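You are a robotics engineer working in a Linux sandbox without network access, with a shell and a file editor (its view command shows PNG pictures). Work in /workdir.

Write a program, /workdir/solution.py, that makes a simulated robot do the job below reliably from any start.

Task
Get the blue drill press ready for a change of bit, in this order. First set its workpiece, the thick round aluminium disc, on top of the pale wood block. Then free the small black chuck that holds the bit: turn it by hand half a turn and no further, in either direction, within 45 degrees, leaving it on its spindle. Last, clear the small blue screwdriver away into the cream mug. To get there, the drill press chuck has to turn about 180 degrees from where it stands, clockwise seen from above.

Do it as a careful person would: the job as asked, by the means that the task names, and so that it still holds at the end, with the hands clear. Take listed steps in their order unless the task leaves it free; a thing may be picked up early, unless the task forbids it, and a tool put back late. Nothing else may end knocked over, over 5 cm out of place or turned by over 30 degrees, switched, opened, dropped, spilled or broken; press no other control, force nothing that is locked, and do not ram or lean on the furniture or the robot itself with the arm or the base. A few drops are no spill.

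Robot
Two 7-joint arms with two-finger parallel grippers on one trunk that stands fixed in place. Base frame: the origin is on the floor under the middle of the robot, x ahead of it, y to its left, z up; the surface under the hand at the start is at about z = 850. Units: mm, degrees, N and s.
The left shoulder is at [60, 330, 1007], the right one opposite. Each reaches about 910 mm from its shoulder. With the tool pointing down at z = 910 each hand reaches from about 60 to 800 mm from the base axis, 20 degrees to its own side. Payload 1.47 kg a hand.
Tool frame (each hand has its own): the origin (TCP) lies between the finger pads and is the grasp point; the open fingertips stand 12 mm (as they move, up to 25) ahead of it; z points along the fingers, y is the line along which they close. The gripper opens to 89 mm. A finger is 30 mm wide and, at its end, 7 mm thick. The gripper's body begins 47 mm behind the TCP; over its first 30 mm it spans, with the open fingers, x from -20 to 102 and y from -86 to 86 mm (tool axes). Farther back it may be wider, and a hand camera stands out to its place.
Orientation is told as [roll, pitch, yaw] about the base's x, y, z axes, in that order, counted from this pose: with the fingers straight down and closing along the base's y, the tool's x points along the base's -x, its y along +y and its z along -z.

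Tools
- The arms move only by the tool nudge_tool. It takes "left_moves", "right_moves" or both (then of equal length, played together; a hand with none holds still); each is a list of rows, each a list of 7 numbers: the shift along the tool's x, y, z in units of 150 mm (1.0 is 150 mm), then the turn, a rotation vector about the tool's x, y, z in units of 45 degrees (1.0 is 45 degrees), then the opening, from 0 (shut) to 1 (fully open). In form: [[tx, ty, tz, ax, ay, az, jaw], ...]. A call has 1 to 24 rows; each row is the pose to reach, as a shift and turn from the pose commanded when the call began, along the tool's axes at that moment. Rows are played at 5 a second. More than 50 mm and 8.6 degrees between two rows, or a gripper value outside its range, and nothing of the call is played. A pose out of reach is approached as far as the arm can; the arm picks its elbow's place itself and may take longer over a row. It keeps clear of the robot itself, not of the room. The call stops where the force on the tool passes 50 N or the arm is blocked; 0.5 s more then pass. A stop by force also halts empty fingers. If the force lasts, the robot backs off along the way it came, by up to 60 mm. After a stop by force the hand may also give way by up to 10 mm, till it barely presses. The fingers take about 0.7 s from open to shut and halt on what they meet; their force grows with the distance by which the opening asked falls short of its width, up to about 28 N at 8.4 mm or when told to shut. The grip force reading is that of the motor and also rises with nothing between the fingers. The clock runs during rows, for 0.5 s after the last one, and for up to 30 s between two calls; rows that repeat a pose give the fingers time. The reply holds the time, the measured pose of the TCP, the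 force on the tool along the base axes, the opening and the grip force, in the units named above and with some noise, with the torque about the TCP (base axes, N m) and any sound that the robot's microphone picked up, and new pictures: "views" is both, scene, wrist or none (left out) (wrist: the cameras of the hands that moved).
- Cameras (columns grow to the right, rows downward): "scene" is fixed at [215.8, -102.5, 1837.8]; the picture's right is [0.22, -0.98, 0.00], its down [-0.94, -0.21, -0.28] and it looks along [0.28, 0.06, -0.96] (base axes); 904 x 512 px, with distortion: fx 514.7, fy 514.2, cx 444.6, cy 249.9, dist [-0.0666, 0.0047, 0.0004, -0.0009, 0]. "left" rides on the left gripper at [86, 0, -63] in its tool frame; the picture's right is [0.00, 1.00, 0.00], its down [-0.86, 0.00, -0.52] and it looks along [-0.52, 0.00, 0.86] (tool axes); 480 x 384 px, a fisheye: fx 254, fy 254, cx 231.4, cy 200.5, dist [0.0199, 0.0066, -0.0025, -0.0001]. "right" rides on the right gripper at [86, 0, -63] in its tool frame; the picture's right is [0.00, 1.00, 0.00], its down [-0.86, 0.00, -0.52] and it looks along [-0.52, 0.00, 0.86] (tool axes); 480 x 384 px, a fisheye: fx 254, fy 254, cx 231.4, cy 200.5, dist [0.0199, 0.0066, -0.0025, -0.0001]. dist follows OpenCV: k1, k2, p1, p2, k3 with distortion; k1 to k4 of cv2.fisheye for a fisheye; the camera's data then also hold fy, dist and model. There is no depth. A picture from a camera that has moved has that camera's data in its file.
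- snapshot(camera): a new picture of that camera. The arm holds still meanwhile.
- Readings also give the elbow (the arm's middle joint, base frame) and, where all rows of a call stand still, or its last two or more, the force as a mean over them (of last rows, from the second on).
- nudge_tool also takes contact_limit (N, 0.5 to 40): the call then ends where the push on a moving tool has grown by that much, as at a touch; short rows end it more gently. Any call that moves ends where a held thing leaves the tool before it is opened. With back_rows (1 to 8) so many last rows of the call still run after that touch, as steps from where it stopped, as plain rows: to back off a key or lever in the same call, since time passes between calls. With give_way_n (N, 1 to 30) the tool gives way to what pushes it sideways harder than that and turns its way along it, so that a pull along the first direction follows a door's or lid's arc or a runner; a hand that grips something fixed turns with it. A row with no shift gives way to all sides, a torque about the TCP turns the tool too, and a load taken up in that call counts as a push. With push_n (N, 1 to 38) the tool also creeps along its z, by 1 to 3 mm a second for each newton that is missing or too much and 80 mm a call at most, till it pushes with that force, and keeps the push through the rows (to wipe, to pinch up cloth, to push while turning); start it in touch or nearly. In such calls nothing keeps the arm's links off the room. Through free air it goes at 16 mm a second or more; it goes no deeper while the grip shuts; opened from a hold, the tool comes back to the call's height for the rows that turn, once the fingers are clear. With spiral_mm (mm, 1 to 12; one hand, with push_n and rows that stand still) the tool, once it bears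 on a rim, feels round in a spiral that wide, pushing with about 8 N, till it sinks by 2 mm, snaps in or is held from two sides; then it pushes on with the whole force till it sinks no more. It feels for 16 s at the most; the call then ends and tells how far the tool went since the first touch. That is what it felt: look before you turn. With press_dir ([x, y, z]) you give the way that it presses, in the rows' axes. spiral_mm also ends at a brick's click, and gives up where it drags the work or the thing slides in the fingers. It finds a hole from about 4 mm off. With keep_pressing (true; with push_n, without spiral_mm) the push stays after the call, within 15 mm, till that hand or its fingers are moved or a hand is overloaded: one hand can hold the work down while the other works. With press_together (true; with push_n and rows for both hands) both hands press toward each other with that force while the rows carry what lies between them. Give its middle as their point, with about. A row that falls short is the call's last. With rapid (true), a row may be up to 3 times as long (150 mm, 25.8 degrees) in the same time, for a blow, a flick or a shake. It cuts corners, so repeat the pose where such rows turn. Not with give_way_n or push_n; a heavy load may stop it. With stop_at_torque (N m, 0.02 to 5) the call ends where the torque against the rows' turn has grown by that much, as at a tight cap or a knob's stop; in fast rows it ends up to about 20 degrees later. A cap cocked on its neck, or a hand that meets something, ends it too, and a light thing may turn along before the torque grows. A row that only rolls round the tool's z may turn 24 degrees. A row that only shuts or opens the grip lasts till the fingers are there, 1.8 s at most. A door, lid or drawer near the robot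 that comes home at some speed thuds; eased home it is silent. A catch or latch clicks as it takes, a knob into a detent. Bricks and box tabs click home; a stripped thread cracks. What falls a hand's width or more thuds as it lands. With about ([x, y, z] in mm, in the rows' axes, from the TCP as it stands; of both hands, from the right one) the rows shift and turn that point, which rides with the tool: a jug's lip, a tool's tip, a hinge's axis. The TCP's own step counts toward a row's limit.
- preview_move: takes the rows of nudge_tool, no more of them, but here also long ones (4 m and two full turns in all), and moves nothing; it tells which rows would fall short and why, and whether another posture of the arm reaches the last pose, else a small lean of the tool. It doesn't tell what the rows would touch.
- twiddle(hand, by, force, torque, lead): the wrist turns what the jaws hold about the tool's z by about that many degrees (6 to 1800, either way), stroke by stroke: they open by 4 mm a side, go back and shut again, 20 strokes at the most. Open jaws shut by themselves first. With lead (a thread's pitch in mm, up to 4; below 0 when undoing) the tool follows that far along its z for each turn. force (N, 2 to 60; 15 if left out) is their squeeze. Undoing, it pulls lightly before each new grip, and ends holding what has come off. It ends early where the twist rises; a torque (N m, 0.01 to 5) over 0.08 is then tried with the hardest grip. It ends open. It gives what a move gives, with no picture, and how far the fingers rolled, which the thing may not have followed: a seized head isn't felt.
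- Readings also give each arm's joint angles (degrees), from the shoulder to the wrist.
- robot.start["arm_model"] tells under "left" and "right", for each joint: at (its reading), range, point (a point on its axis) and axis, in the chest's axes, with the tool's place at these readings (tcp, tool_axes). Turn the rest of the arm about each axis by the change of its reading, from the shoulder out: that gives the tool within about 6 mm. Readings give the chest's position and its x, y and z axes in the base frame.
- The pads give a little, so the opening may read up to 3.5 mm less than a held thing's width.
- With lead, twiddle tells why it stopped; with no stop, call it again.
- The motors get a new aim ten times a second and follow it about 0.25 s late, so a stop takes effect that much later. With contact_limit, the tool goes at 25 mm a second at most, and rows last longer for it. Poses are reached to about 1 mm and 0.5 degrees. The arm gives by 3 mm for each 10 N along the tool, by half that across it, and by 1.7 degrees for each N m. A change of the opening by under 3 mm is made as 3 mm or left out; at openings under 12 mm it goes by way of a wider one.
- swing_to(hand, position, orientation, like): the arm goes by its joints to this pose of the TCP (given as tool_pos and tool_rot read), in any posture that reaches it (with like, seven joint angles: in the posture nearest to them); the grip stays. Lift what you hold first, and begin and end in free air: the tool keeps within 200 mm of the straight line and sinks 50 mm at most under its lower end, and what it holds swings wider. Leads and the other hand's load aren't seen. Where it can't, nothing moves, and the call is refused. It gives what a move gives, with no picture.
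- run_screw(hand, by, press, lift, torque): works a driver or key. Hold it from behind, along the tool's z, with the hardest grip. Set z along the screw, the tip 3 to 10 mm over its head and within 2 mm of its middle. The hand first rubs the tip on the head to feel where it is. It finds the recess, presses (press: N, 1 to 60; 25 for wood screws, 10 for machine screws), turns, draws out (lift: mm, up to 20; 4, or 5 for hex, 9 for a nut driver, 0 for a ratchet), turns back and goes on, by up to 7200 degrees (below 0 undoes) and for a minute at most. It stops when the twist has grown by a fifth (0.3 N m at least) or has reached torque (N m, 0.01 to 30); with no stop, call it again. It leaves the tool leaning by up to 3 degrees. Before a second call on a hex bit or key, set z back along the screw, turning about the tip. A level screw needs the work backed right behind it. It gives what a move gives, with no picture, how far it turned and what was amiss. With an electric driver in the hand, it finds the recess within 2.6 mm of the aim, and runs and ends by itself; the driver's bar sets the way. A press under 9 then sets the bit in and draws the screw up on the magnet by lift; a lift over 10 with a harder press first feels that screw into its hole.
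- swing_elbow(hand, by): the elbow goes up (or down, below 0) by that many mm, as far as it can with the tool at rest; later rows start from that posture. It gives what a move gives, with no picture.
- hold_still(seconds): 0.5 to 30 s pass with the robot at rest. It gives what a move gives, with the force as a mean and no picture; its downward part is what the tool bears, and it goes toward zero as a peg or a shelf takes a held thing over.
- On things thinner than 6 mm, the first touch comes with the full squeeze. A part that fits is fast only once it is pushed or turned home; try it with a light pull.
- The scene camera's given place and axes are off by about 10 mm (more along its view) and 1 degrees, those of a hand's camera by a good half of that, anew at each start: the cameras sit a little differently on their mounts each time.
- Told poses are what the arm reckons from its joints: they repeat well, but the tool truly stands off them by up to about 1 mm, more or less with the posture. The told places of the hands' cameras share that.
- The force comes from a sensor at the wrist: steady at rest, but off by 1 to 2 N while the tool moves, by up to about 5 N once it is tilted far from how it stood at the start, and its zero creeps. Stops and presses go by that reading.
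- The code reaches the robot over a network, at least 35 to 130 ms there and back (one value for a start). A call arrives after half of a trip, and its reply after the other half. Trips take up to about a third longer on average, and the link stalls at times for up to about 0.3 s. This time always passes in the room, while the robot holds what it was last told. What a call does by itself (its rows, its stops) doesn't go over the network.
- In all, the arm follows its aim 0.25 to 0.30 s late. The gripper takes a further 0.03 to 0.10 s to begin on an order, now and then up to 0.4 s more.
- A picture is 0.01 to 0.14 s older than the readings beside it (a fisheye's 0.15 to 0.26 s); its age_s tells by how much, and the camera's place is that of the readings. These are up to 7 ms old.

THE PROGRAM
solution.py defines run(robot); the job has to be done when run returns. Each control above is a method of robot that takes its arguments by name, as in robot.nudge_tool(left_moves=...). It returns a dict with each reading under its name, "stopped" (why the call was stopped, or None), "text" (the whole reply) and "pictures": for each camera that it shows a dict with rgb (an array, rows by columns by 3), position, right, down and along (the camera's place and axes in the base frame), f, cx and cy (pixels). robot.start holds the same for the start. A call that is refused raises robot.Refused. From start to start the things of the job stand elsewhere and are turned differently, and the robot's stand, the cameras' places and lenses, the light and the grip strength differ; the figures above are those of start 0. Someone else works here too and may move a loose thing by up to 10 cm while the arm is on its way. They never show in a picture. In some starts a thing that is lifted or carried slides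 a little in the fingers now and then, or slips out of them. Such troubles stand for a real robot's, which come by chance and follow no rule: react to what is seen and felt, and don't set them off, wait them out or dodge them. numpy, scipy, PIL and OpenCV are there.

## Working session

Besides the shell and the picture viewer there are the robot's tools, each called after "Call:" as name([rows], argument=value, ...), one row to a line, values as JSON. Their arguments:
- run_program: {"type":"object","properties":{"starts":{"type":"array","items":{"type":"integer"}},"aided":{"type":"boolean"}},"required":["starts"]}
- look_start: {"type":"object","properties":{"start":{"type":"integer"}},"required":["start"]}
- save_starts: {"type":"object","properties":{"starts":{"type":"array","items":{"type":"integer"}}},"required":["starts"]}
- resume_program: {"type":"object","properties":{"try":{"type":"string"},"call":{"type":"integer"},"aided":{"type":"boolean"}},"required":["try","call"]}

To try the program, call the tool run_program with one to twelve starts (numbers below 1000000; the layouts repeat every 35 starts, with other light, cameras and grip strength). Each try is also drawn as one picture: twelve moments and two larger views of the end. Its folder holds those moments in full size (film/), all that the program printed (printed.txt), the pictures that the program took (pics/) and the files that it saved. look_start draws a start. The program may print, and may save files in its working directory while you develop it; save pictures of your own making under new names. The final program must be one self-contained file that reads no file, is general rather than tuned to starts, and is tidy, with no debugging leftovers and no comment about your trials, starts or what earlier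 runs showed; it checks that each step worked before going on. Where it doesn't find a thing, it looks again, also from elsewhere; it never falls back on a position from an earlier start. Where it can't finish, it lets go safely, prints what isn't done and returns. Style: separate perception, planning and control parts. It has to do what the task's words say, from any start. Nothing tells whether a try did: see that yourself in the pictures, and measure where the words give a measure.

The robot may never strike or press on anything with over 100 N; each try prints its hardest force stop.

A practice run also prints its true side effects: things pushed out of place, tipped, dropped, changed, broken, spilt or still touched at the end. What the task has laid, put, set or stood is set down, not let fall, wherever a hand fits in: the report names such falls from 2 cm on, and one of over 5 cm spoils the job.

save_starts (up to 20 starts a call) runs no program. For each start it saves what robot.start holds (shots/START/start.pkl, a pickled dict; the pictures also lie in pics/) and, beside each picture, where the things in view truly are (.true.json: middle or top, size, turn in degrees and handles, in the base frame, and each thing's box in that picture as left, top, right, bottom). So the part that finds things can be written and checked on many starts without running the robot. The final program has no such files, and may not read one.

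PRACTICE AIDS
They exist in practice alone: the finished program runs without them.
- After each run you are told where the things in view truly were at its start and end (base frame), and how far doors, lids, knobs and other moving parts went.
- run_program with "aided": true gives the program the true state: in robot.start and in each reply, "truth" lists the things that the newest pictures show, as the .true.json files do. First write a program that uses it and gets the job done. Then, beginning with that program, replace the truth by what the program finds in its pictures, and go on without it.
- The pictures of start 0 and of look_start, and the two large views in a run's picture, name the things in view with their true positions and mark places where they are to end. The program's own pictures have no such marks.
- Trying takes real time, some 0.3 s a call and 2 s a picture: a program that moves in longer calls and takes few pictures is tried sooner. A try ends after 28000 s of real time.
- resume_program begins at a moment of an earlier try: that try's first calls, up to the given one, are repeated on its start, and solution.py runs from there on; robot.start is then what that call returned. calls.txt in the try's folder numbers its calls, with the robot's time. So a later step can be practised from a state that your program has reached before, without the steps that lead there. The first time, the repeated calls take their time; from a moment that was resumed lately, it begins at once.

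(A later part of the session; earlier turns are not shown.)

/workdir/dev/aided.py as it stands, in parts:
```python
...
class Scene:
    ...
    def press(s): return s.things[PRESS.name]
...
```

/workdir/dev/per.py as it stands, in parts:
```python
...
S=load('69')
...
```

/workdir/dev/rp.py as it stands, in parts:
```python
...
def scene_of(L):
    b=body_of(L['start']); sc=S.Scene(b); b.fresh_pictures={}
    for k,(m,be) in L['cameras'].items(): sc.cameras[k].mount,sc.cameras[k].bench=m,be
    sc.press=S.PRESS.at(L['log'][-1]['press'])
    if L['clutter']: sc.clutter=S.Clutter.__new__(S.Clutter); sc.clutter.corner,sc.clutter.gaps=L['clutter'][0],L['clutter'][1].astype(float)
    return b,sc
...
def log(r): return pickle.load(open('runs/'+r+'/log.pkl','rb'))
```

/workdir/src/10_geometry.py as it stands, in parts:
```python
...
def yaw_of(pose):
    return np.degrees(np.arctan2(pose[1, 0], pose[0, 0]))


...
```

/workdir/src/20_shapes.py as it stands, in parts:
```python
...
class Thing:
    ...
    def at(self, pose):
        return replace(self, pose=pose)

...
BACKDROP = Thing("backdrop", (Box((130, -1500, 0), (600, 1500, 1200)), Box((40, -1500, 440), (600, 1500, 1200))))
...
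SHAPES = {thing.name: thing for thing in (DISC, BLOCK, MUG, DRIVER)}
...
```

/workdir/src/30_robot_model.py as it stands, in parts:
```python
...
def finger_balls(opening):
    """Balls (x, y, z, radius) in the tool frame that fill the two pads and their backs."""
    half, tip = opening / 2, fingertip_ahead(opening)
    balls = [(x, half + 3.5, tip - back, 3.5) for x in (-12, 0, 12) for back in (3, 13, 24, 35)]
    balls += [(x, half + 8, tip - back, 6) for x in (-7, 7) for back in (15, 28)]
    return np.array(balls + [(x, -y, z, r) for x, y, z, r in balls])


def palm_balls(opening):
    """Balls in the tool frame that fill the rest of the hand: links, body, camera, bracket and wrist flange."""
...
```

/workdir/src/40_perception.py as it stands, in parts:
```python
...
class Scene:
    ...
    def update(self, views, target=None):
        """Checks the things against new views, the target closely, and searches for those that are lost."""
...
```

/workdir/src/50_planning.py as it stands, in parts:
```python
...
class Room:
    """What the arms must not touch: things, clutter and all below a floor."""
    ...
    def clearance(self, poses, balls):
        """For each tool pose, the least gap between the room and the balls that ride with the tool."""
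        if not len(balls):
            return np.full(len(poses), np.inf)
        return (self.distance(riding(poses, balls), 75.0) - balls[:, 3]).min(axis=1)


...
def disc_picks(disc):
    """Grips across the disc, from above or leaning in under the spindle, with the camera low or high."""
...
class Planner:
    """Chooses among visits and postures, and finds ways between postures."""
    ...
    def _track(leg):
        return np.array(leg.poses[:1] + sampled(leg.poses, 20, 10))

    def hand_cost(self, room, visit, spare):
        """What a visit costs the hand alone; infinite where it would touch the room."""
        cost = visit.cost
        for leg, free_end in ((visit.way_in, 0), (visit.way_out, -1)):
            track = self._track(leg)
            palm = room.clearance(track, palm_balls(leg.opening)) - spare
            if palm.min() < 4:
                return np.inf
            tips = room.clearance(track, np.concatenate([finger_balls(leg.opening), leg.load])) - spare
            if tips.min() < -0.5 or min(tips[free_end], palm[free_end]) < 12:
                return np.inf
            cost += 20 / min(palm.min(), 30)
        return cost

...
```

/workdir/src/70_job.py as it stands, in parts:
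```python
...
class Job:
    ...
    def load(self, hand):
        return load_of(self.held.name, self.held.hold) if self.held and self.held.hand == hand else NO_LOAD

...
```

```bash
cd /workdir; cat src/60_control.py src/70_job.py
```

```text
# ======================================================================================================================
# Control
# ======================================================================================================================

ROW_SHIFT, ROW_TURN, MAX_ROWS = 150.0, 45.0, 24


class PostureMissed(Trouble):
    def __init__(self, words, joints):
        super().__init__(words)
        self.joints = joints


class Body:
    """The robot's controls and its latest readings."""

    def __init__(self, robot):
        self.robot, self.readings = robot, dict(robot.start)
        self.arms = {hand: Arm(robot.start, hand) for hand in HANDS}
        self.jaws = {hand: min(1.0, self.opening(hand) / FULL_OPENING) for hand in HANDS}
        self.aims, self.at_rest = {}, True
        self.fresh_pictures = dict(robot.start["pictures"])

    def pose(self, hand):
        angles = self.readings[f"{hand}_tool_rot"]
        axes = Rotation.from_euler("xyz", angles, degrees=True).as_matrix() @ FINGERS_DOWN
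        return frame(self.readings[f"{hand}_tool_pos"], axes)

    def aim(self, hand):
        """The pose last commanded, which rows count from; a load can hold the tool a little off it."""
        aim = self.aims.get(hand, self.pose(hand))
        distance, angle = gap_between(aim, self.pose(hand))
        return aim if distance < 10 and angle < 4 else self.pose(hand)

    def joints(self, hand):
        return np.array(self.readings[f"{hand}_joint angles"], float)

    def opening(self, hand):
        return self.readings[f"{hand}_opening"]

    def _call(self, control, **arguments):
        try:
            reply = getattr(self.robot, control)(**arguments)
        except self.robot.Refused as refusal:
            raise Trouble(f"{control} was refused: {refusal}") from refusal
        self.readings.update(reply)
        self.at_rest, self.fresh_pictures = control in ("hold_still", "snapshot"), {}
        return reply

    def settle(self):
        if not self.at_rest:
            self._call("hold_still", seconds=0.5)

    def picture(self, camera):
        self.settle()
        return self.fresh_pictures.pop(camera, None) or self._call("snapshot", camera=camera)["pictures"][camera]

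    def set_jaw(self, hand, opening):
        """Opens or shuts the fingers, and tells the opening that they come to."""
        jaw = float(np.clip(opening / FULL_OPENING, 0, 1))
        if jaw != self.jaws[hand]:
            self.jaws[hand] = jaw
            self._call("nudge_tool", **{f"{hand}_moves": [[0, 0, 0, 0, 0, 0, jaw]] * 2})
        return self.opening(hand)

    def glide(self, hand, poses, step=20.0, angle=6.0, touch=None, twist=None):
        """Takes the tool through poses along straight lines; tells why it stopped early, if it did."""
        remaining = sampled([self.aim(hand), *poses], step, angle)
        limits = {name: value for name, value in (("contact_limit", touch), ("stop_at_torque", twist)) if value}
        while remaining:
            batch, remaining = remaining[:MAX_ROWS], remaining[MAX_ROWS:]
            rows = [[*(pose[:3, 3] / ROW_SHIFT).tolist(), *(turn_vector(pose[:3, :3]) / ROW_TURN).tolist(), self.jaws[hand]]
                    for pose in inverse(self.aim(hand)) @ batch]
            stopped = self._call("nudge_tool", **{f"{hand}_moves": rows}, **limits)["stopped"]
            self.aims[hand] = self.pose(hand) if stopped else batch[-1]
            if stopped:
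                return stopped
        return None

    def reach(self, hand, poses, **manner):
        """A glide that has to arrive."""
        stopped = self.glide(hand, poses, **manner)
        distance, angle = gap_between(self.pose(hand), poses[-1])
        if distance > 5 or angle > 4:
            raise Trouble(f"the {hand} hand fell {distance:.0f} mm and {angle:.0f} degrees short ({stopped})")

    def swing(self, hand, postures):
        """Takes the arm through postures, in pieces short enough for it to keep to the straight joint motion."""
        arm = self.arms[hand]
        for before, after in zip(postures, postures[1:]):
            count = int(np.ceil(np.abs(after - before).max() / 45))
            for joints in np.linspace(before, after, count + 1)[1:]:
                pose = arm.poses(joints)[0]
                with warnings.catch_warnings(action="ignore"):
                    angles = Rotation.from_matrix(pose[:3, :3] @ FINGERS_DOWN).as_euler("xyz", degrees=True)
                try:
                    stopped = self._call("swing_to", hand=hand, position=pose[:3, 3].tolist(),
                                         orientation=angles.tolist(), like=joints.tolist())["stopped"]
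                except Trouble as refusal:
                    stopped = refusal
                self.aims[hand] = self.pose(hand) if stopped else pose
                if stopped or norm(arm.all_balls(self.joints(hand))[0] - arm.all_balls(joints)[0]).max() > 40:
                    raise PostureMissed(f"the {hand} arm did not take a posture ({stopped})", joints)


# ======================================================================================================================
# The job
# ======================================================================================================================

HALF_TURN = 180.0
WIDTHS = {DISC.name: DISC_WIDTH, DRIVER.name: HANDLE_WIDTH}


@dataclass
class Held:
    hand: str
    name: str
    hold: np.ndarray


class Job:
    def __init__(self, robot):
        self.body = Body(robot)
        self.scene = Scene(self.body)
        self.planner = Planner(self.body.arms, self.body.joints)
        self.held = None
        self.parked = set()
        self.way_back = {}
        self.survey_turns = itertools.cycle((0, 18, -18))
        self.turned, self.chuck_left_at = 0.0, None

    def run(self):
        steps = [("find the things", self.survey),
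                 ("set the disc on the block", self.move_disc),
                 ("turn the chuck half a turn", self.turn_chuck),
                 ("put the screwdriver into the mug", self.stow_driver),
                 ("check that all still holds", self.review)]
        while steps and self.persist(steps[0][1]):
            steps.pop(0)
        if self.held and not self.persist(self.put_aside, 3):
            self.persist(self.let_go, 1)
        self.persist(self.park_both)
        print("Not done: " + "; ".join(words for words, _ in steps) if steps else "Done.")

    def persist(self, step, tries=10):
        """Repeats a step from free air until it has worked."""
        for _ in range(tries):
            try:
                self.back_out()
                step()
                return True
            except Trouble as trouble:
                print(f"{step.__name__}: {trouble}")
        return False

    # ---- Getting about ----

    def room(self, left_out=None):
        scene = self.scene
        if not scene.press:
            return Room([UNSEEN.at(upright((620, 0, BENCH_Z)))])
        things = [scene.press, BACKDROP.at(scene.press.pose)]
        if not scene.clutter:
            return Room(things + [UNSEEN.at(scene.press.pose)])
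        if scene.driver_stowed:
            things.append(DRIVER_IN_MUG.at(scene.things[MUG.name].pose))
        return Room(things + [thing for name, thing in scene.things.items() if name != left_out], scene.clutter)

    def load(self, hand):
        return load_of(self.held.name, self.held.hold) if self.held and self.held.hand == hand else NO_LOAD

    def travel(self, plans):
        """Takes the arm to the entry of the best plan that it can get to."""
        for plan in plans[:12]:
            hand, loaded = plan.hand, len(self.load(plan.hand))
            opening = self.body.opening(hand) if loaded else plan.visit.way_in.opening
            route = self.planner.route(self.room(), hand, self.body.joints(hand), plan.first, opening, self.load(hand))
            if route is not None:
                self.parked.discard(hand)
                if not loaded:
                    self.body.set_jaw(hand, opening)
                try:
                    self.body.swing(hand, route)
                except PostureMissed as miss:
                    self.check_grip()
                    self.planner.shunned[hand].append(miss.joints)
                    raise
                return plan
        raise Trouble("no clear way")

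    def park(self, hand):
        if hand not in self.parked and not len(self.load(hand)):
            self.travel(self.planner.plans(self.room(), rest_visits(hand), [hand]))
            self.parked.add(hand)

    def park_both(self):
        for hand in HANDS:
            self.park(hand)

    def enter(self, plans):
        """Clears the other arm away and goes to a plan's entry."""
        if not plans:
            raise Trouble("no way to reach it")
        self.park(other_hand(plans[0].hand))
        return self.travel([plan for plan in plans if plan.hand == plans[0].hand])

    def carry(self, visits):
        """Takes what is held to a visit's entry, gently along straight lines if the arm can."""
        hand, room = self.held.hand, self.room()
        plans = self.planner.plans(room, visits, [hand])
        inland = moved(self.scene.press.pose, -EX * 250)
        self.park(other_hand(hand))
        for plan in list({id(plan.visit): plan for plan in plans}.values())[:25]:
            way = self.planner.carry(room, hand, self.body.aim(hand), plan.visit, inland)
            if way:
                self.advance(hand, way, step=14, angle=4)
                return plan
        return self.enter(plans)

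    def advance(self, hand, poses, **manner):
        try:
            self.body.reach(hand, poses, **manner)
        finally:
            self.check_grip()

    def approach(self, plan, target=None):
        """Follows the way in up to its last stretch. Looks at each halt, and goes along with small shifts of the target."""
        hand, visit, planned_for = plan.hand, plan.visit, self.scene.things.get(target)
        for stage in range(len(visit.way_in.poses) - 1):
            if stage:
                self.advance(hand, [visit.way_in.poses[stage]], step=15, touch=8 if self.held else None)
            self.scene.update(self.views(hand, "scene"), target)
            self.check_grip()
            if target in self.scene.lost:
                self.planner.shunned[hand].append(plan.first)
                raise Trouble(f"the {target} is not seen where it was")
            way_so_far = visit.way_in.poses[:stage + 1]
            if target:
                visit = plan.visit.carried(self.scene.things[target].pose @ inverse(planned_for.pose))
            distance, angle = gap_between(visit.spot, plan.visit.spot)
            if distance > 10 or angle > 10:
                raise Trouble(f"the {target} has moved")
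            if not np.isfinite(self.planner.hand_cost(self.room(None if self.held else target), visit, -2.5)):
                raise Trouble("something is in the way")
            self.way_back[hand] = (way_so_far + [visit.way_in.poses[stage + 1]])[::-1]
        return visit

    def leave(self, hand, visit):
        self.way_back[hand] = visit.way_out.poses
        self.advance(hand, visit.way_out.poses[1:], step=12)
        del self.way_back[hand]

    def back_out(self):
        """Returns the hands to free air."""
        for hand in list(self.way_back):
            self.body.glide(hand, rest_of(self.way_back.pop(hand), self.body.pose(hand)), step=12, touch=25)
        self.check_grip()

    def check_grip(self):
        held = self.held
        if held and self.body.opening(held.hand) < WIDTHS[held.name] * 0.8 - 3:
            self.held = None
            self.scene.lost[held.name] = self.body.pose(held.hand)[:3, 3] * (1, 1, 0) + EZ * BENCH_Z
            raise Trouble(f"the {held.name} slipped out")

    # ---- Looking ----

    def views(self, *cameras):
        load = moved_balls(self.body.pose(self.held.hand), self.load(self.held.hand)) if self.held else NO_LOAD
        return [self.scene.view(camera, load) for camera in cameras]

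    def look_from(self, visits, hands):
        """Takes one of the hands to one of the looks, and tells what its camera sees there."""
        plan = self.enter(self.planner.plans(self.room(), visits, hands, spare=15))
        return self.views(plan.hand)

    def survey(self):
        scene, views, aside = self.scene, [], next(self.survey_turns)
        if not scene.press:
            scene.spot_press(self.views(*CAMERAS))
        for hand in HANDS:
            if not scene.press:
                ahead = look_visits(np.array([600, 0, BENCH_Z]), aside + np.array([0, 20, -20]), (10, 0, 20), (500, 560))
                scene.spot_press(self.look_from(ahead, [hand]) + self.views("scene"))
        if not scene.press:
            raise Trouble("no drill press is seen")
        for hand in HANDS[::-1]:
            for visits in survey_visits(scene.press, hand, aside):
                views += self.look_from(visits, [hand])
        self.park_both()
        scene.take_stock(views, *self.views("scene"))

    def find(self, *names):
        """Makes sure of the places of things, looking from more and more sides for any that is lost."""
        busy = [self.held.hand] if self.held else []
        self.scene.update(self.views("scene", *busy))
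        for name in names:
            views = []
            for visits in search_visits(self.scene.press, self.scene.lost[name]) if name in self.scene.lost else ():
                try:
                    views += self.look_from(visits, [hand for hand in HANDS if hand not in busy])
                except Trouble:
                    continue
                views += self.views("scene")
                self.scene.update(views, name)
                if name not in self.scene.lost:
                    break
            if name in self.scene.lost:
                raise Trouble(f"the {name} is not to be found")

    # ---- Picking and placing ----

    def choose(self, name, picks, places):
        """The pick plans whose hold also allows a placing, the cheapest pair first."""
        room, pairs = self.room(name), {}
        plans = self.planner.plans(room, picks)
        for plan in plans:
            key, here = (plan.hand, plan.visit.kind), self.body.joints(plan.hand)
            if key not in pairs and sum(map(np.isfinite, pairs.values())) < 5:
                after = self.planner.plans(room, places(plan.visit.hold), [plan.hand])
                pairs[key] = min((place.cost + (travel(plan.last, place.first) - travel(here, place.first)) / 2
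                                  for place in after), default=np.inf)
        plans = [replace(plan, cost=plan.cost + pairs.get((plan.hand, plan.visit.kind), np.inf)) for plan in plans]
        return sorted((plan for plan in plans if np.isfinite(plan.cost)), key=lambda plan: plan.cost)

    def pick(self, name, plans):
        plan = self.enter(plans)
        hand, visit = plan.hand, self.approach(plan, name)
        try:
            self.body.reach(hand, [visit.spot], step=5, touch=8)
            width = self.body.set_jaw(hand, 0)
            if not -5 < width - WIDTHS[name] < 3:
                raise Trouble(f"the fingers closed to {width:.0f} mm at the {name}")
        except Trouble:
            self.body.set_jaw(hand, visit.way_in.opening)
            self.planner.shunned[hand].append(plan.first)
            self.scene.lost[name] = self.scene.things[name].position
            raise
        self.held = Held(hand, name, inverse(self.body.pose(hand)) @ visit.spot @ visit.hold)
        del self.scene.things[name]
        self.leave(hand, visit)

    def place(self, visits, target=None):
        """Carries what is held to a visit, lowers it until it touches, and lets go."""
        hand, name = self.held.hand, self.held.name
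        visit = self.approach(self.carry(visits), target)
        touched = self.body.glide(hand, [shifted(visit.spot, -EZ * 12)], step=1.5, touch=4)
        self.check_grip()
        if not touched:
            if target:
                self.scene.lost[target] = self.scene.things[target].position
            raise Trouble(f"the {name} found no support")
        self.scene.things[name] = SHAPES[name].at(visit.spot @ visit.hold)
        if target == MUG.name:
            self.doubt_driver()
        visit = visit.carried(frame(self.body.pose(hand)[:3, 3] - visit.spot[:3, 3]))
        self.held = None
        self.body.set_jaw(hand, visit.way_out.opening)
        self.leave(hand, visit)
        return hand

    def bench_places(self):
        name = self.held.name
        return set_downs(name, self.held.hold, WIDTHS[name], free_spots(self.room(), self.scene.press, name)[:400])

    def put_aside(self):
        if self.held:
            self.place(self.bench_places())

    def let_go(self):
        """Lowers what is held onto whatever is below it."""
        if self.held:
            hand, width, start = self.held.hand, WIDTHS[self.held.name], self.body.pose(self.held.hand)
            self.body.glide(hand, [shifted(start, EZ * (BENCH_Z - start[2, 3]))], step=4, touch=4)
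            self.held = None
            self.body.set_jaw(hand, width + 20)
            self.body.glide(hand, [start], touch=25)

    # ---- The steps ----

    def move_disc(self):
        def places(hold):
            return disc_places(self.scene.things[BLOCK.name], hold)

        self.find(BLOCK.name, DISC.name)
        if not self.held:
            if self.scene.disc_is_on_block():
                return
            self.pick(DISC.name, self.choose(DISC.name, disc_picks(self.scene.things[DISC.name]), places))
        hand = self.place(places(self.held.hold), BLOCK.name)
        self.scene.update(self.views(hand, "scene"), DISC.name)
        if DISC.name in self.scene.lost or not self.scene.disc_is_on_block():
            raise Trouble("the disc is not seen in the middle of the block")

    def turn_chuck(self):
        self.find()
        plan = self.enter(self.planner.plans(self.room(), chuck_visits(self.scene.press)))
        hand, (stroke,), visit = plan.hand, plan.visit.kind, self.approach(plan)
        pivot, grip = self.scene.press.position, visit.spot
        self.body.reach(hand, [grip], step=5, touch=8)
        while self.turned < HALF_TURN - CHUCK_FLAT / 2:
            self.body.reach(hand, [grip])
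            try:
                self.stroke(hand, [swung(grip, pivot, -angle) for angle in np.linspace(0, stroke, 7)[1:]])
            finally:
                self.body.set_jaw(hand, visit.way_in.opening)
                self.way_back[hand] = [backed(self.body.aim(hand), by) for by in (0, 45, 120)]
        self.back_out()

    def stroke(self, hand, arc):
        """Grips the chuck and turns it along an arc. The pads square it to its nearest flat, which is counted too."""
        width = self.body.set_jaw(hand, 0)
        if abs(width - CHUCK_WIDTH) > 6:
            raise Trouble(f"the fingers closed to {width:.0f} mm at the chuck")
        gripped_at = closing_yaw(self.body.pose(hand))
        if self.chuck_left_at is not None:
            self.turned += wrapped(self.chuck_left_at - gripped_at, CHUCK_FLAT)
        stopped = self.body.glide(hand, arc, twist=1.2)
        self.chuck_left_at = closing_yaw(self.body.pose(hand))
        self.turned += wrapped(gripped_at - self.chuck_left_at)
        if stopped or abs(self.body.opening(hand) - width) > 4:
            raise Trouble(f"the chuck did not follow ({stopped})")

    def stow_driver(self):
        def places(hold):
            return driver_places(self.scene.things[MUG.name], hold)

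        def picks(driver):
            return self.choose(DRIVER.name, driver_picks(driver), places)

        self.find(MUG.name, DRIVER.name)
        if self.scene.driver_stowed:
            return
        if not self.held:
            self.pick(DRIVER.name, picks(self.scene.things[DRIVER.name]) or self.lay_driver_out(picks))
        hand = self.place(places(self.held.hold), MUG.name)
        self.scene.update(self.views(hand))
        self.find(DRIVER.name)
        if not self.scene.driver_stowed:
            raise Trouble("the screwdriver is not in the mug")

    def lay_driver_out(self, picks):
        """Moves the screwdriver to where a hand can take it with a grip that suits the mug; tells these picks."""
        cramped = driver_picks(self.scene.things[DRIVER.name], cramped=True)
        self.pick(DRIVER.name, self.planner.plans(self.room(DRIVER.name), cramped))
        tried = []
        for plan in self.planner.plans(self.room(), self.bench_places(), [self.held.hand]):
            lying = plan.visit.spot @ self.held.hold
            if len(tried) < 12 and all(np.greater(gap_between(lying, pose), (80, 40)).any() for pose in tried):
                tried.append(lying)
                if picks(DRIVER.at(lying)):
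                    self.place([plan.visit])
                    return picks(self.scene.things[DRIVER.name])
        raise Trouble("no free spot to change the grip")

    def doubt_driver(self):
        """Takes the screwdriver for lost until it is seen in the mug."""
        self.scene.things.pop(DRIVER.name, None)
        self.scene.lost[DRIVER.name] = self.scene.things[MUG.name].position
        self.scene.driver_stowed = False

    def review(self):
        """With the hands clear, looks whether both things are still in their places, and puts right what isn't."""
        self.park_both()
        self.move_disc()
        self.doubt_driver()
        self.stow_driver()


def run(robot):
    Job(robot).run()
```

```bash
cd /workdir; cat dev/rp.py dev/su.py dev/log.py dev/lib.py dev/mock.py dev/t5.py dev/build.sh; ls; ls runs 2>/dev/null | tail -30
```

```text
from per import *
def scene_of(L):
    b=body_of(L['start']); sc=S.Scene(b); b.fresh_pictures={}
    for k,(m,be) in L['cameras'].items(): sc.cameras[k].mount,sc.cameras[k].bench=m,be
    sc.press=S.PRESS.at(L['log'][-1]['press'])
    if L['clutter']: sc.clutter=S.Clutter.__new__(S.Clutter); sc.clutter.corner,sc.clutter.gaps=L['clutter'][0],L['clutter'][1].astype(float)
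    return b,sc
def view_at(L,b,sc,i):
    l=L['log'][i-1]; b.readings.update(l['r']); (c,p),=l['pics'].items(); b.fresh_pictures={c:pic(p)}; b.at_rest=True; h=l['held']
    return sc.view(c,S.moved_balls(b.pose(h[0])@h[2],S.FILLING[h[1]]) if h else S.NO_LOAD)
def update_views(L,b,sc,u):
    I=[i+1 for i,l in enumerate(L['log'][:u['i']]) if l['pics']][-u['n']:]
    V=[view_at(L,b,sc,i) for i in I]; sc.things={k:S.SHAPES[k].at(p) for k,p in u['before'].items()}; sc.lost={k:None for k in u['lost'][0]}
    return V
def log(r): return pickle.load(open('runs/'+r+'/log.pkl','rb'))
from rp import *
# shows updates: run:call:thing ...
ims=[]
for a in sys.argv[1:]:
    r,i,n=a.split(':'); L=log(r); b,sc=scene_of(L); u=[u for u in L['up'] if u['i']==int(i)][0]; V=update_views(L,b,sc,u); O=sc.others(n)
    T=[S.SHAPES[n].at(p[n]) for p in (u['before'],u['after']) if n in p]
    print(a,[(t.position,(s:=S.sighting(t,V,O)).points,round(float(s.match),2),s.thing.position) for t in T],[(round(float(e)),t.position) for e,t in S.search_shifts(T[0],V,O)[:3]])
    row=[]
    for v in V[-2:]:
        F=v.image; g=F[...,0]-(F[...,1]+F[...,2])/3; im=np.nan_to_num(np.exp(np.dstack([g+F[...,1],g,g+F[...,2]]))-6,nan=60).clip(0,255).astype(np.uint8)
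        c=v.project(T[-1].position); h=float(np.clip(90/v.pixel_size(T[-1].position),45,200)); k=200/h
        im=cv2.warpAffine(im,np.array([[k,0,200-k*c[0]],[0,k,200-k*c[1]]]),(400,400),flags=cv2.INTER_CUBIC)
        for t,col in zip(T,((255,0,0),(0,255,0))):
            for q in v.project(S.outline(v,t,[t]+O)[0]): cv2.circle(im,tuple(np.round(((q-c)*k+200)*8).astype(int)),6,col,-1,cv2.LINE_AA,3)
        row.append(im)
    while len(row)<2: row.append(row[0]*0)
    ims.append(np.concatenate(row,1))
if len(ims)%2: ims.append(ims[0]*0)
cv2.imwrite('out/a.png',np.concatenate([np.concatenate(ims[i:i+2],1) for i in range(0,len(ims),2)])[...,::-1])

# ---------------- development only ----------------
import pickle as _pickle, sys as _sys, time as _time
_LOG=[]
def _stack(n=2):
    f=_sys._getframe(n); st=[]
    while f and len(st)<10: st.append(f.f_code.co_name); f=f.f_back
    return st
_call0=Body._call
def _call(self,control,**a):
    r=_call0(self,control,**a); st=_stack(); J=_JOB[0]
    pics={k:{**{x:y for x,y in v.items() if x!='rgb'},'png':cv2.imencode('.png',v['rgb'])[1]} for k,v in (r.get('pictures') or {}).items()} if control=='snapshot' else {}
    _LOG.append(dict(control=control,args=a,stack=st,pics=pics,held=J.held and (J.held.hand,J.held.name,J.held.hold.copy()),things={k:v.pose.copy() for k,v in J.scene.things.items()},lost=dict(J.scene.lost),
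        press=J.scene.press and J.scene.press.pose,r={k:v for k,v in self.readings.items() if k not in('pictures','arm_model')}))
    if r.get('stopped') and st[1]!='place' and 'left the tool' not in r['stopped']: print('  stop',len(_LOG),st[1:4],r['stopped'][:90])
    return r
Body._call=_call
_UP=[]
_update0=Scene.update
def _update(self,views,target=None):
    before=dict(self.things); lost=set(self.lost); _update0(self,views,target); st=_stack()
    _UP.append(dict(i=len(_LOG),target=target,stack=st,n=len(views),before={k:v.pose for k,v in before.items()},after={k:v.pose for k,v in self.things.items()},lost=(lost,set(self.lost)),stowed=self.driver_stowed))
    if 'take_stock' in st: return
    for k,v in self.things.items():
        if k in before and norm(v.position-before[k].position)>6: print('  moved',len(_LOG),k,(v.position-before[k].position).round())
        elif k in lost and k not in self.lost: print('  found',len(_LOG),k,v.position.round())
    if set(self.lost)-lost: print('  lost',len(_LOG),set(self.lost)-lost,st[0])
Scene.update=_update
_enter0=Job.enter
def _enter(self,plans):
    if _stack()[0]=='carry': print('  swing carry')
    return _enter0(self,plans)
Job.enter=_enter
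_JOB=[]
def run(robot):
    job=Job(robot); _JOB.append(job)
    try: job.run()
    finally:
        sc=job.scene
        _pickle.dump(dict(start=dict(robot.start),log=_LOG,up=_UP,cameras={k:(c.mount,c.bench) for k,c in sc.cameras.items()},clutter=sc.clutter and (sc.clutter.corner,sc.clutter.gaps.astype(np.float16))),open('log.pkl','wb'))
        print(f"calls {len(_LOG)} cpu {_time.process_time():.0f} turned {job.turned:.0f}")
import sys,glob,types; sys.path[:0]=['/workdir/tools']
from common import *
def source(upto='99'): return ''.join(open(f).read() for f in sorted(glob.glob('/workdir/src/*.py')) if os.path.basename(f)[:2]<=upto)
def load(upto='99'):
    m=types.ModuleType('sol'); sys.modules['sol']=m; open('/tmp/sol_%d.py'%os.getpid(),'w').write(source(upto)); exec(compile(source(upto),'/tmp/sol_%d.py'%os.getpid(),'exec'),m.__dict__); return m
def true_things(S,T):
    if isinstance(T,list): T={t['name']:t for t in T}
    o={}
    def u(t): a=np.radians(t['yaw']); return np.array([np.cos(a),np.sin(a),0])
    def foot(t): return np.array([*t['centre'][:2],t['centre'][2]-t['size'][2]/2])
    if 'drill press chuck' in T: o[S.PRESS.name]=S.PRESS.at(S.upright([*T['drill press chuck']['centre'][:2],850]))
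    if t:=T.get('aluminium paperweight'): o['disc']=S.DISC.at(S.upright(t['centre']))
    if t:=T.get('wood block'): o['block']=S.BLOCK.at(S.upright(foot(t)+[0,0,.5],t['yaw']))
    if t:=T.get('mug'): o['mug']=S.MUG.at(S.upright(foot(t)-19*u(t)+[0,0,.5],t['yaw']))
    if t:=T.get('trimmer screwdriver'): o['screwdriver']=S.DRIVER.at(S.upright(np.array(t['centre'])-25.5*u(t)-[0,0,.5],t['yaw']))
    return o
from lib import *; import time,copy
from base import R2rpy,rpy2R
np.set_printoptions(precision=1,suppress=True,linewidth=200)
def loadsrc(src):
    m=types.ModuleType('sol'); sys.modules['sol']=m; f='/tmp/sol_%d.py'%os.getpid(); open(f,'w').write(src); exec(compile(src,f,'exec'),m.__dict__); return m
def aided():
    fs=[f for f in sorted(glob.glob('/workdir/src/*.py')) if os.path.basename(f)[0]!='4']+['/workdir/dev/aided.py']
    return loadsrc(''.join(open(f).read() for f in fs)+'\n_JOB=[];_LOG=[]\n')
class Mock:
    class Refused(Exception): pass
    def __init__(s,S,n):
        s.S=S; st=start(n); s.T=true_things(S,truth(n)); s.arms={h:S.Arm(st,h) for h in S.HANDS}; s.q={h:np.array(st[h+'_joint angles']) for h in S.HANDS}
        s.open={h:88.8 for h in S.HANDS}; s.held={}; s.t=0; s.calls=0; s.pics=0; s.start={**st,**s.reply()}
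        S._true=lambda T:dict(s.T)
    def pose(s,h): return s.arms[h].poses(s.q[h])[0]
    def reply(s,stopped=None):
        r=dict(stopped=stopped,time=s.t,truth=[],pictures={c:None for c in('left','right','scene')}); s.calls+=1
        for h in s.q:
            P=s.pose(h); r.update({h+'_tool_pos':P[:3,3],h+'_tool_rot':R2rpy(P[:3,:3]),h+'_joint angles':s.q[h].copy(),h+'_opening':s.open[h],h+'_force':[0,0,0],h+'_wrist_torque':[0,0,0]})
            if h in s.held: n,hold=s.held[h]; s.T[n]=s.T[n].at(P@hold)
        return r
    def hold_still(s,seconds): s.t+=seconds; return s.reply()
    def snapshot(s,camera): s.pics+=1; return s.reply()
    def swing_to(s,hand,position,orientation,like): s.t+=.7+abs(np.array(like)-s.q[hand]).max()/50; s.q[hand]=np.array(like); return s.reply()
    def nudge_tool(s,contact_limit=None,stop_at_torque=None,**k):
        S=s.S; (key,rows),=k.items(); h=key[:-6]; P=s.pose(h); prev=np.zeros(6); s.t+=.5
        for r in rows:
            r=np.array(r); assert np.linalg.norm(r[:3]-prev[:3])*150<=50 and np.linalg.norm(r[3:6]-prev[3:6])*45<=8.6; prev=r; s.t+=.2
            G=P@S.frame(r[:3]*150,S.turn(r[3:6]*45)); s.q[h]=s.arms[h].solve(G[None],s.q[h][None],10)[0][0]; w=r[6]*88.8
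            if w==0 and h in s.held: w=s.open[h]
            elif w==0:
                for n,W in (('disc',52),('screwdriver',11),('drill press',22)):
                    if s.T[n].distance(S.moved(G,np.array([[x,0,z] for x in(-12,0,12) for z in (0,10,20)]))).min()<1:
                        w=W-1
                        if n!='drill press' and h not in s.held: s.held[h]=(n,S.inverse(G)@s.T[n].pose)
                        break
            elif h in s.held:
                s.reply(); n,_=s.held.pop(h)
            s.open[h]=w
            if contact_limit==4 and h in s.held:
                n,hold=s.held[h]; L=S.load_of(n,hold); room=S.Room([t for m,t in s.T.items() if m!=n])
                if room.clearance(G[None],L)[0]<1.9: return s.reply('touch')
        return s.reply()
if __name__=='__main__':
    S=aided(); quiet=lambda *a:None if str(a[0]).startswith('stroke') else print('   ',*a); S.print=quiet
    for n in map(int,sys.argv[1:]):
        m=Mock(S,n); t=time.time(); print('==',n); J=S.Job(m); S._JOB[:]=[J]; J.run()
        print('    calls',m.calls,'pics',m.pics,'sim',round(m.t),'cpu',round(time.time()-t),'turned',round(J.turned),flush=True)
from per import *
def surveyed(r):
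    L=pickle.load(open(r+'/log.pkl','rb')); st=L['start']; b=body_of(st); sc=S.Scene(b)
    sc.spot_press([sc.view(c,p) for c,p in st['pictures'].items()]); V=[]
    for i,l in enumerate(L['log']):
        if 'survey' in l['stack'] and l['pics']:
            b.readings.update(l['r']); V+=[sc.view(c,pic(p)) for c,p in l['pics'].items()]
    sc.take_stock(V); return L,b,sc,V
def looks(L,b,sc):
    V=[]
    for i,l in enumerate(L['log']):
        if l['pics'] and 'survey' not in l['stack']:
            b.readings.update(l['r']); held=l['held']; load=S.NO_LOAD
            if held:
                hold=held[2]@S.frame((0,0,12 if held[1]=='disc' and 'lost' not in l else 0)); load=S.moved_balls(b.pose(held[0])@hold,S.FILLING[held[1]])
            V+=[sc.view(c,pic(p),load) for c,p in l['pics'].items()]
            if 'scene' in l['pics']:
                yield i+1,l,V,held; V=[]
if __name__=='__main__':
  for r in sys.argv[1:]:
    t=time.time(); L,b,sc,V=surveyed(r); T=full_truth(L,int(r.split('start')[1])); out=[]; worst={}; stowed=False; inmug=[]
    e={k:np.linalg.norm(v.position-T[k].position) for k,v in {**sc.things,'drill press':sc.press}.items()}
    if sc.lost or max(e.values())>4: out.append(f'survey {sc.lost} {e}')
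    for i,l,V,held in looks(L,b,sc):
        st=l['stack']; step=[s for s in st if s in('move_disc','turn_chuck','stow_driver','finish')][0]; T.update(true_things(S,l['r']['truth']))
        tgt={('move_disc',False):'disc',('move_disc',True):'block',('stow_driver',False):'screwdriver',('stow_driver',True):'mug'}.get((step,bool(held)))
        if held: sc.things.pop(held[1],None)
        if st[3]=='stow_driver' or step=='finish': stowed=True; tgt='mug'
        if st[3]=='move_disc': sc.things['disc']=S.DISC.at(S.shifted(T['disc'].pose,(2,-2,0)))
        names=[n for n in S.SHAPES if not(held and held[1]==n) and not(stowed and n=='screwdriver')]
        before=dict(sc.things); sc.debug=None; sc.follow(V,names,tgt)
        if stowed: inmug.append(round(float(sc.driver_in_mug(V)),2))
        elif step=='turn_chuck': inmug.append(-round(float(sc.driver_in_mug(V)),2))
        for n in names:
            if n not in sc.things or n in sc.lost:
                s=n in before and S.sighting(before[n],V,sc.others(n)); out.append(f"{i} {n}{'*' if n==tgt else ''} lost {s and (s.points,round(float(s.match),2))} moved {n in before and np.linalg.norm(before[n].position-T[n].position).round()} {sc.debug}"); continue
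            e=np.linalg.norm(sc.things[n].position-T[n].position); a=abs(S.wrapped(S.yaw_of(sc.things[n].pose)-S.yaw_of(T[n].pose),{'disc':.001,'block':180}.get(n,360)))
            if n==tgt: worst[n]=max(worst.get(n,0),round(e,1))
            if e>(4 if n==tgt else 6) or a>(15 if n=='mug' else 4): out.append(f"{i} {n}{'*' if n==tgt else ''} err {sc.things[n].position-T[n].position} {a:.0f}")
    print(r[5:],*worst.values(),inmug,f"{time.time()-t:.0f}s",*out,sep=' | ',flush=True)
cd /workdir
case $1 in
 log) cat src/*.py dev/log.py > solution.py;;
 final) cat src/*.py > solution.py;;
esac
python3 -m py_compile solution.py && wc -l solution.py
__pycache__
dev
out
pics
runs
shots
solution.py
src
start0
tools
012_start25
012_start26
012_start27
012_start28
012_start29
012_start30
012_start31
013_start32
013_start33
013_start34
014_start35
014_start36
014_start37
014_start38
014_start39
014_start40
014_start41
014_start42
014_start43
014_start44
014_start45
014_start46
015_start1
015_start10
015_start13
015_start21
015_start25
015_start27
015_start8
015_start9
```

```bash
cd /workdir; export OMP_NUM_THREADS=1; cat dev/per.py; cat runs/015_start13/printed.txt; cat > dev/k1.py <<'EOF'
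from rp import *
import collections
L=log('015_start13'); b,sc=scene_of(L); l=L['log'][-1]; b.readings.update(l['r'])
print({k:v[:3,3] for k,v in l['things'].items()}, sc.press.position, S.yaw_of(sc.press.pose))
sc.things={k:S.SHAPES[k].at(p) for k,p in l['things'].items()}
room=S.Room([sc.press,S.BACKDROP.at(sc.press.pose)]+[t for k,t in sc.things.items() if k!='disc'],sc.clutter)
P=S.Planner(b.arms,b.joints); C=collections.Counter()
for v in S.disc_picks(sc.things['disc']):
    why='ok'
    for nm,leg,fe in (('in',v.way_in,0),('out',v.way_out,-1)):
        tr=P._track(leg); palm=room.clearance(tr,S.palm_balls(leg.opening)); tips=room.clearance(tr,S.finger_balls(leg.opening)); ld=room.clearance(tr,leg.load)
        if palm.min()<4: why=nm+' palm'; break
        if tips.min()<-.5: why=nm+' tips'; break
        if ld.min()<-.5: why=nm+' load %.1f'%ld.min(); break
    C[why]+=1
print(C)
EOF
cd dev && cd .. && PYTHONPATH=dev python3 dev/k1.py
```

```text
from lib import *; import cv2,time
np.set_printoptions(precision=1,suppress=True,linewidth=220)
S=load('69')
class Robot: pass
def body_of(start):
    r=Robot(); r.start=start; return S.Body(r)
def balls(body,held=None):
    out=[]
    for h in S.HANDS:
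        c,r=body.arms[h].link_balls(body.joints(h)); out.append(np.column_stack([c[0],r+8]))
        b=np.concatenate([S.finger_balls(body.opening(h)),S.palm_balls(body.opening(h))]); out.append(np.column_stack([S.moved(body.pose(h),b[:,:3]),b[:,3]+4]))
    return np.concatenate(out)
def cameras(): return {n:S.Camera(np.array([5,5,5,.6,.6,.6])*(2 if n=='scene' else 1)) for n in('left','right','scene')}
def pic(p): return {**p,'rgb':cv2.imdecode(p['png'],1)} if 'png' in p else p
def full_truth(L,n):
    T=true_things(S,truth(n))
    for l in L['log'][:55]:
        for k,v in true_things(S,l['r'].get('truth',[])).items(): T.setdefault(k,v)
    return T
def show(views,things,fn='out/a.png',reach=4,cols=3):
    ims=[]
    for v in views:
        F=v.image; g=F[...,0]-(F[...,1]+F[...,2])/3; im=np.exp(np.dstack([g+F[...,1],g,g+F[...,2]]))-6; im=np.nan_to_num(im,nan=60).clip(0,255).astype(np.uint8)
        k=640/im.shape[1] if v.fisheye else 1.; im=cv2.resize(im,None,fx=k,fy=k,interpolation=cv2.INTER_CUBIC)
        for t in things:
            e=S.find_edges(v,t,things,reach)
            for q,m in zip(v.project(e.points),e.matches): cv2.circle(im,tuple(np.round(((q+.5)*k-.5)*8).astype(int)),7,(0,255,0) if m>.5 else (255,255,0) if m>.2 else (255,0,255),-1,cv2.LINE_AA,3)
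        ims.append(im[:512,:640] if v.fisheye else im[:512,130:770])
    while len(ims)%cols: ims.append(ims[0]*0)
    cv2.imwrite(fn,np.concatenate([np.concatenate(ims[i:i+cols],1) for i in range(0,len(ims),cols)])[...,::-1])
move_disc: the disc slipped out
  found 74 disc [681. -35. 897.]
move_disc: no way to reach it
move_disc: no way to reach it
move_disc: no way to reach it
move_disc: no way to reach it
move_disc: no way to reach it
move_disc: no way to reach it
move_disc: no way to reach it
move_disc: no way to reach it
move_disc: no way to reach it
Not done: set the disc on the block; turn the chuck half a turn; put the screwdriver into the mug; check that all still holds
calls 84 cpu 19 turned 0Traceback (most recent call last):
  File "/workdir/dev/k1.py", line 1, in <module>
    from rp import *
  File "/workdir/dev/rp.py", line 1, in <module>
    from per import *
  File "/workdir/dev/per.py", line 1, in <module>
    from lib import *; import cv2,time
                       ^^^^^^^^^^^^^^^
ModuleNotFoundError: No module named 'cv2'
```

```bash
cd /workdir; export OMP_NUM_THREADS=1; echo $PYTHONPATH; python3 dev/k1.py
```

```text
{'block': array([451.2, -34.2, 850. ]), 'mug': array([592.2, 256.1, 850. ]), 'screwdriver': array([620. ,  53.9, 855.5]), 'disc': array([681.1, -35.4, 897. ])} [741.  -80.1 850. ] -0.02125374178864648
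Counter({'in palm': 229, 'out load -1.0': 50, 'out palm': 5, 'out load -0.9': 4})
```

```bash
cd /workdir; export OMP_NUM_THREADS=1; python3 - <<'EOF'
import re
p='src/50_planning.py'; s=open(p).read()
s=s.replace("""            tips = room.clearance(track, np.concatenate([finger_balls(leg.opening), leg.load])) - spare
""","""            load = room.clearance(track, leg.load)
            if leg is visit.way_out:
                load -= min(load[0], 0)
            tips = np.minimum(room.clearance(track, finger_balls(leg.opening)), load) - spare
""")
s=s.replace('''"""What a visit costs the hand alone; infinite where it would touch the room."""''','''"""What a visit costs the hand alone; infinite where it would touch more than what the load is lifted off."""''')
open(p,'w').write(s)
EOF
cat dev/mv.py dev/sl.py; ls runs | wc -l; grep -l -E "slip|moved" runs/*/printed.txt | wc -l;  grep -c -E "slip|moved" runs/*/printed.txt | grep -v ':0'
```

```text
from lib import *
import types
S=load('29')
for r in sorted(glob.glob('runs/01[0-2]*'))+['runs/008_start0']:
    L=pickle.load(open(r+'/log.pkl','rb')); T={}; prev=L['start']; last={}
    for i,l in enumerate(L['log']):
        R=l['r']; now=true_things(S,R.get('truth',[]))
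            held=l['held'] and l['held'][1]==k
            if k in T and not held and np.linalg.norm(v.position-T[k].position)>6 and 'leave' not in l['stack'] and 'place' not in l['stack'][:2] and not (k=='screwdriver' and v.position[2]>860) and not(last.get(k)):
                d=lambda X:min(np.linalg.norm(np.array(X[h+'_tool_pos'])-T[k].position) for h in('left','right'))
                print(r[5:],i+1,k,(v.position-T[k].position).round(),round(S.wrapped(S.yaw_of(v.pose)-S.yaw_of(T[k].pose))),l['control'],l['stack'][1:4],round(d(prev)),round(d(R)))
            T[k]=v; last[k]=held
        prev=R
from lib import *; from base import rpy2R
np.set_printoptions(precision=1,suppress=True,linewidth=220)
for r in sys.argv[1:]:
    L=pickle.load(open(r+'/log.pkl','rb')); out={}
    for i,l in enumerate(L['log']):
        if l['held']:
            h,n,hold=l['held']; R=rpy2R(l['r'][h+'_tool_rot'])
            if l['r'][h+'_opening']<5 or 'set_jaw' in l['stack']: continue
            t=[t for t in l['r'].get('truth',[]) if {'disc':'paperw','screwdriver':'screwd'}[n] in t['name']]
            if t:
                t=t[0]; c=(np.array(t['centre'])-l['r'][h+'_tool_pos'])@R; want=hold[:3,3]+hold[:3,:3]@({'disc':[0,0,12],'screwdriver':[25.5,0,0]}[n])
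                out.setdefault(n,[]).append((c-want,t.get('tilt')))
    print(r,*[f"| {n} {max((x[0] for x in v),key=np.linalg.norm)} tilt {v[-1][1]}" for n,v in out.items()])
62
18
runs/008_start0/printed.txt:1
runs/010_start1/printed.txt:3
runs/010_start2/printed.txt:1
runs/010_start3/printed.txt:1
runs/010_start4/printed.txt:1
runs/010_start5/printed.txt:1
runs/010_start6/printed.txt:1
runs/010_start7/printed.txt:2
runs/010_start8/printed.txt:3
runs/011_start10/printed.txt:2
runs/011_start13/printed.txt:1
runs/011_start9/printed.txt:2
runs/012_start21/printed.txt:1
runs/012_start23/printed.txt:1
runs/012_start25/printed.txt:3
runs/012_start27/printed.txt:2
runs/015_start13/printed.txt:1
runs/015_start25/printed.txt:8
```

```bash
cd /workdir; export OMP_NUM_THREADS=1; grep -E "slip|moved" runs/0{08,10,11,12}*/printed.txt | cut -c6-; python3 dev/mv.py
```

```text
008_start0/printed.txt:  moved screwdriver [  3.  11. -32.] 193
010_start1/printed.txt:  moved disc [-30.  -1.   0.] 62
010_start1/printed.txt:move_disc: the disc or something near it has moved
010_start1/printed.txt:  moved screwdriver [ 10. -18. -35.] 156
010_start2/printed.txt:  moved screwdriver [  9.  17. -35.] 148
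010_start3/printed.txt:  moved screwdriver [  5.   4. -31.] 141
010_start4/printed.txt:  moved screwdriver [  3.  14. -31.] 169
010_start5/printed.txt:  moved screwdriver [  7.  11. -31.] 173
010_start6/printed.txt:  moved screwdriver [ 12.   4. -34.] 140
010_start7/printed.txt:  moved disc [ 1.  0. -6.] 69
010_start7/printed.txt:  moved screwdriver [  9.   9. -31.] 140
010_start8/printed.txt:  moved disc [58. 51.  0.] 91
010_start8/printed.txt:move_disc: the disc or something near it has moved
010_start8/printed.txt:  moved screwdriver [  9.  19. -38.] 182
011_start10/printed.txt:  moved disc [ 6. 19.  2.] 69
011_start10/printed.txt:move_disc: the disc or something near it has moved
011_start13/printed.txt:  moved disc [ 6. 12.  1.] 72
011_start9/printed.txt:  moved disc [30.  1.  0.] 61
011_start9/printed.txt:move_disc: the disc or something near it has moved
012_start21/printed.txt:move_disc: the disc slipped out
012_start23/printed.txt:move_disc: the disc slipped out
012_start25/printed.txt:move_disc: the disc slipped out
012_start25/printed.txt:  moved block [ 7. 86.  0.] 65
012_start25/printed.txt:move_disc: the disc slipped out
012_start27/printed.txt:  moved disc [-30.  -1.   0.] 61
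012_start27/printed.txt:move_disc: the disc or something near it has moved
010_start1 60 disc [-30.  -1.   0.] 0 nudge_tool ['reach', 'approach', 'pick'] 148 68
010_start8 89 disc [58. 51.  0.] 0 nudge_tool ['reach', 'approach', 'pick'] 140 67
011_start10 66 disc [ 6. 19.  2.] 0 nudge_tool ['travel', 'enter', 'pick'] 40 40
011_start13 69 disc [ 6. 12.  1.] 0 nudge_tool ['travel', 'enter', 'pick'] 40 40
011_start9 59 disc [30.  1.  0.] 0 nudge_tool ['reach', 'approach', 'pick'] 148 68
012_start25 63 block [ 7. 86.  0.] 0 nudge_tool ['reach', 'carry', 'place'] 315 134
012_start27 59 disc [-30.  -1.   0.] 0 nudge_tool ['reach', 'approach', 'pick'] 149 69
```

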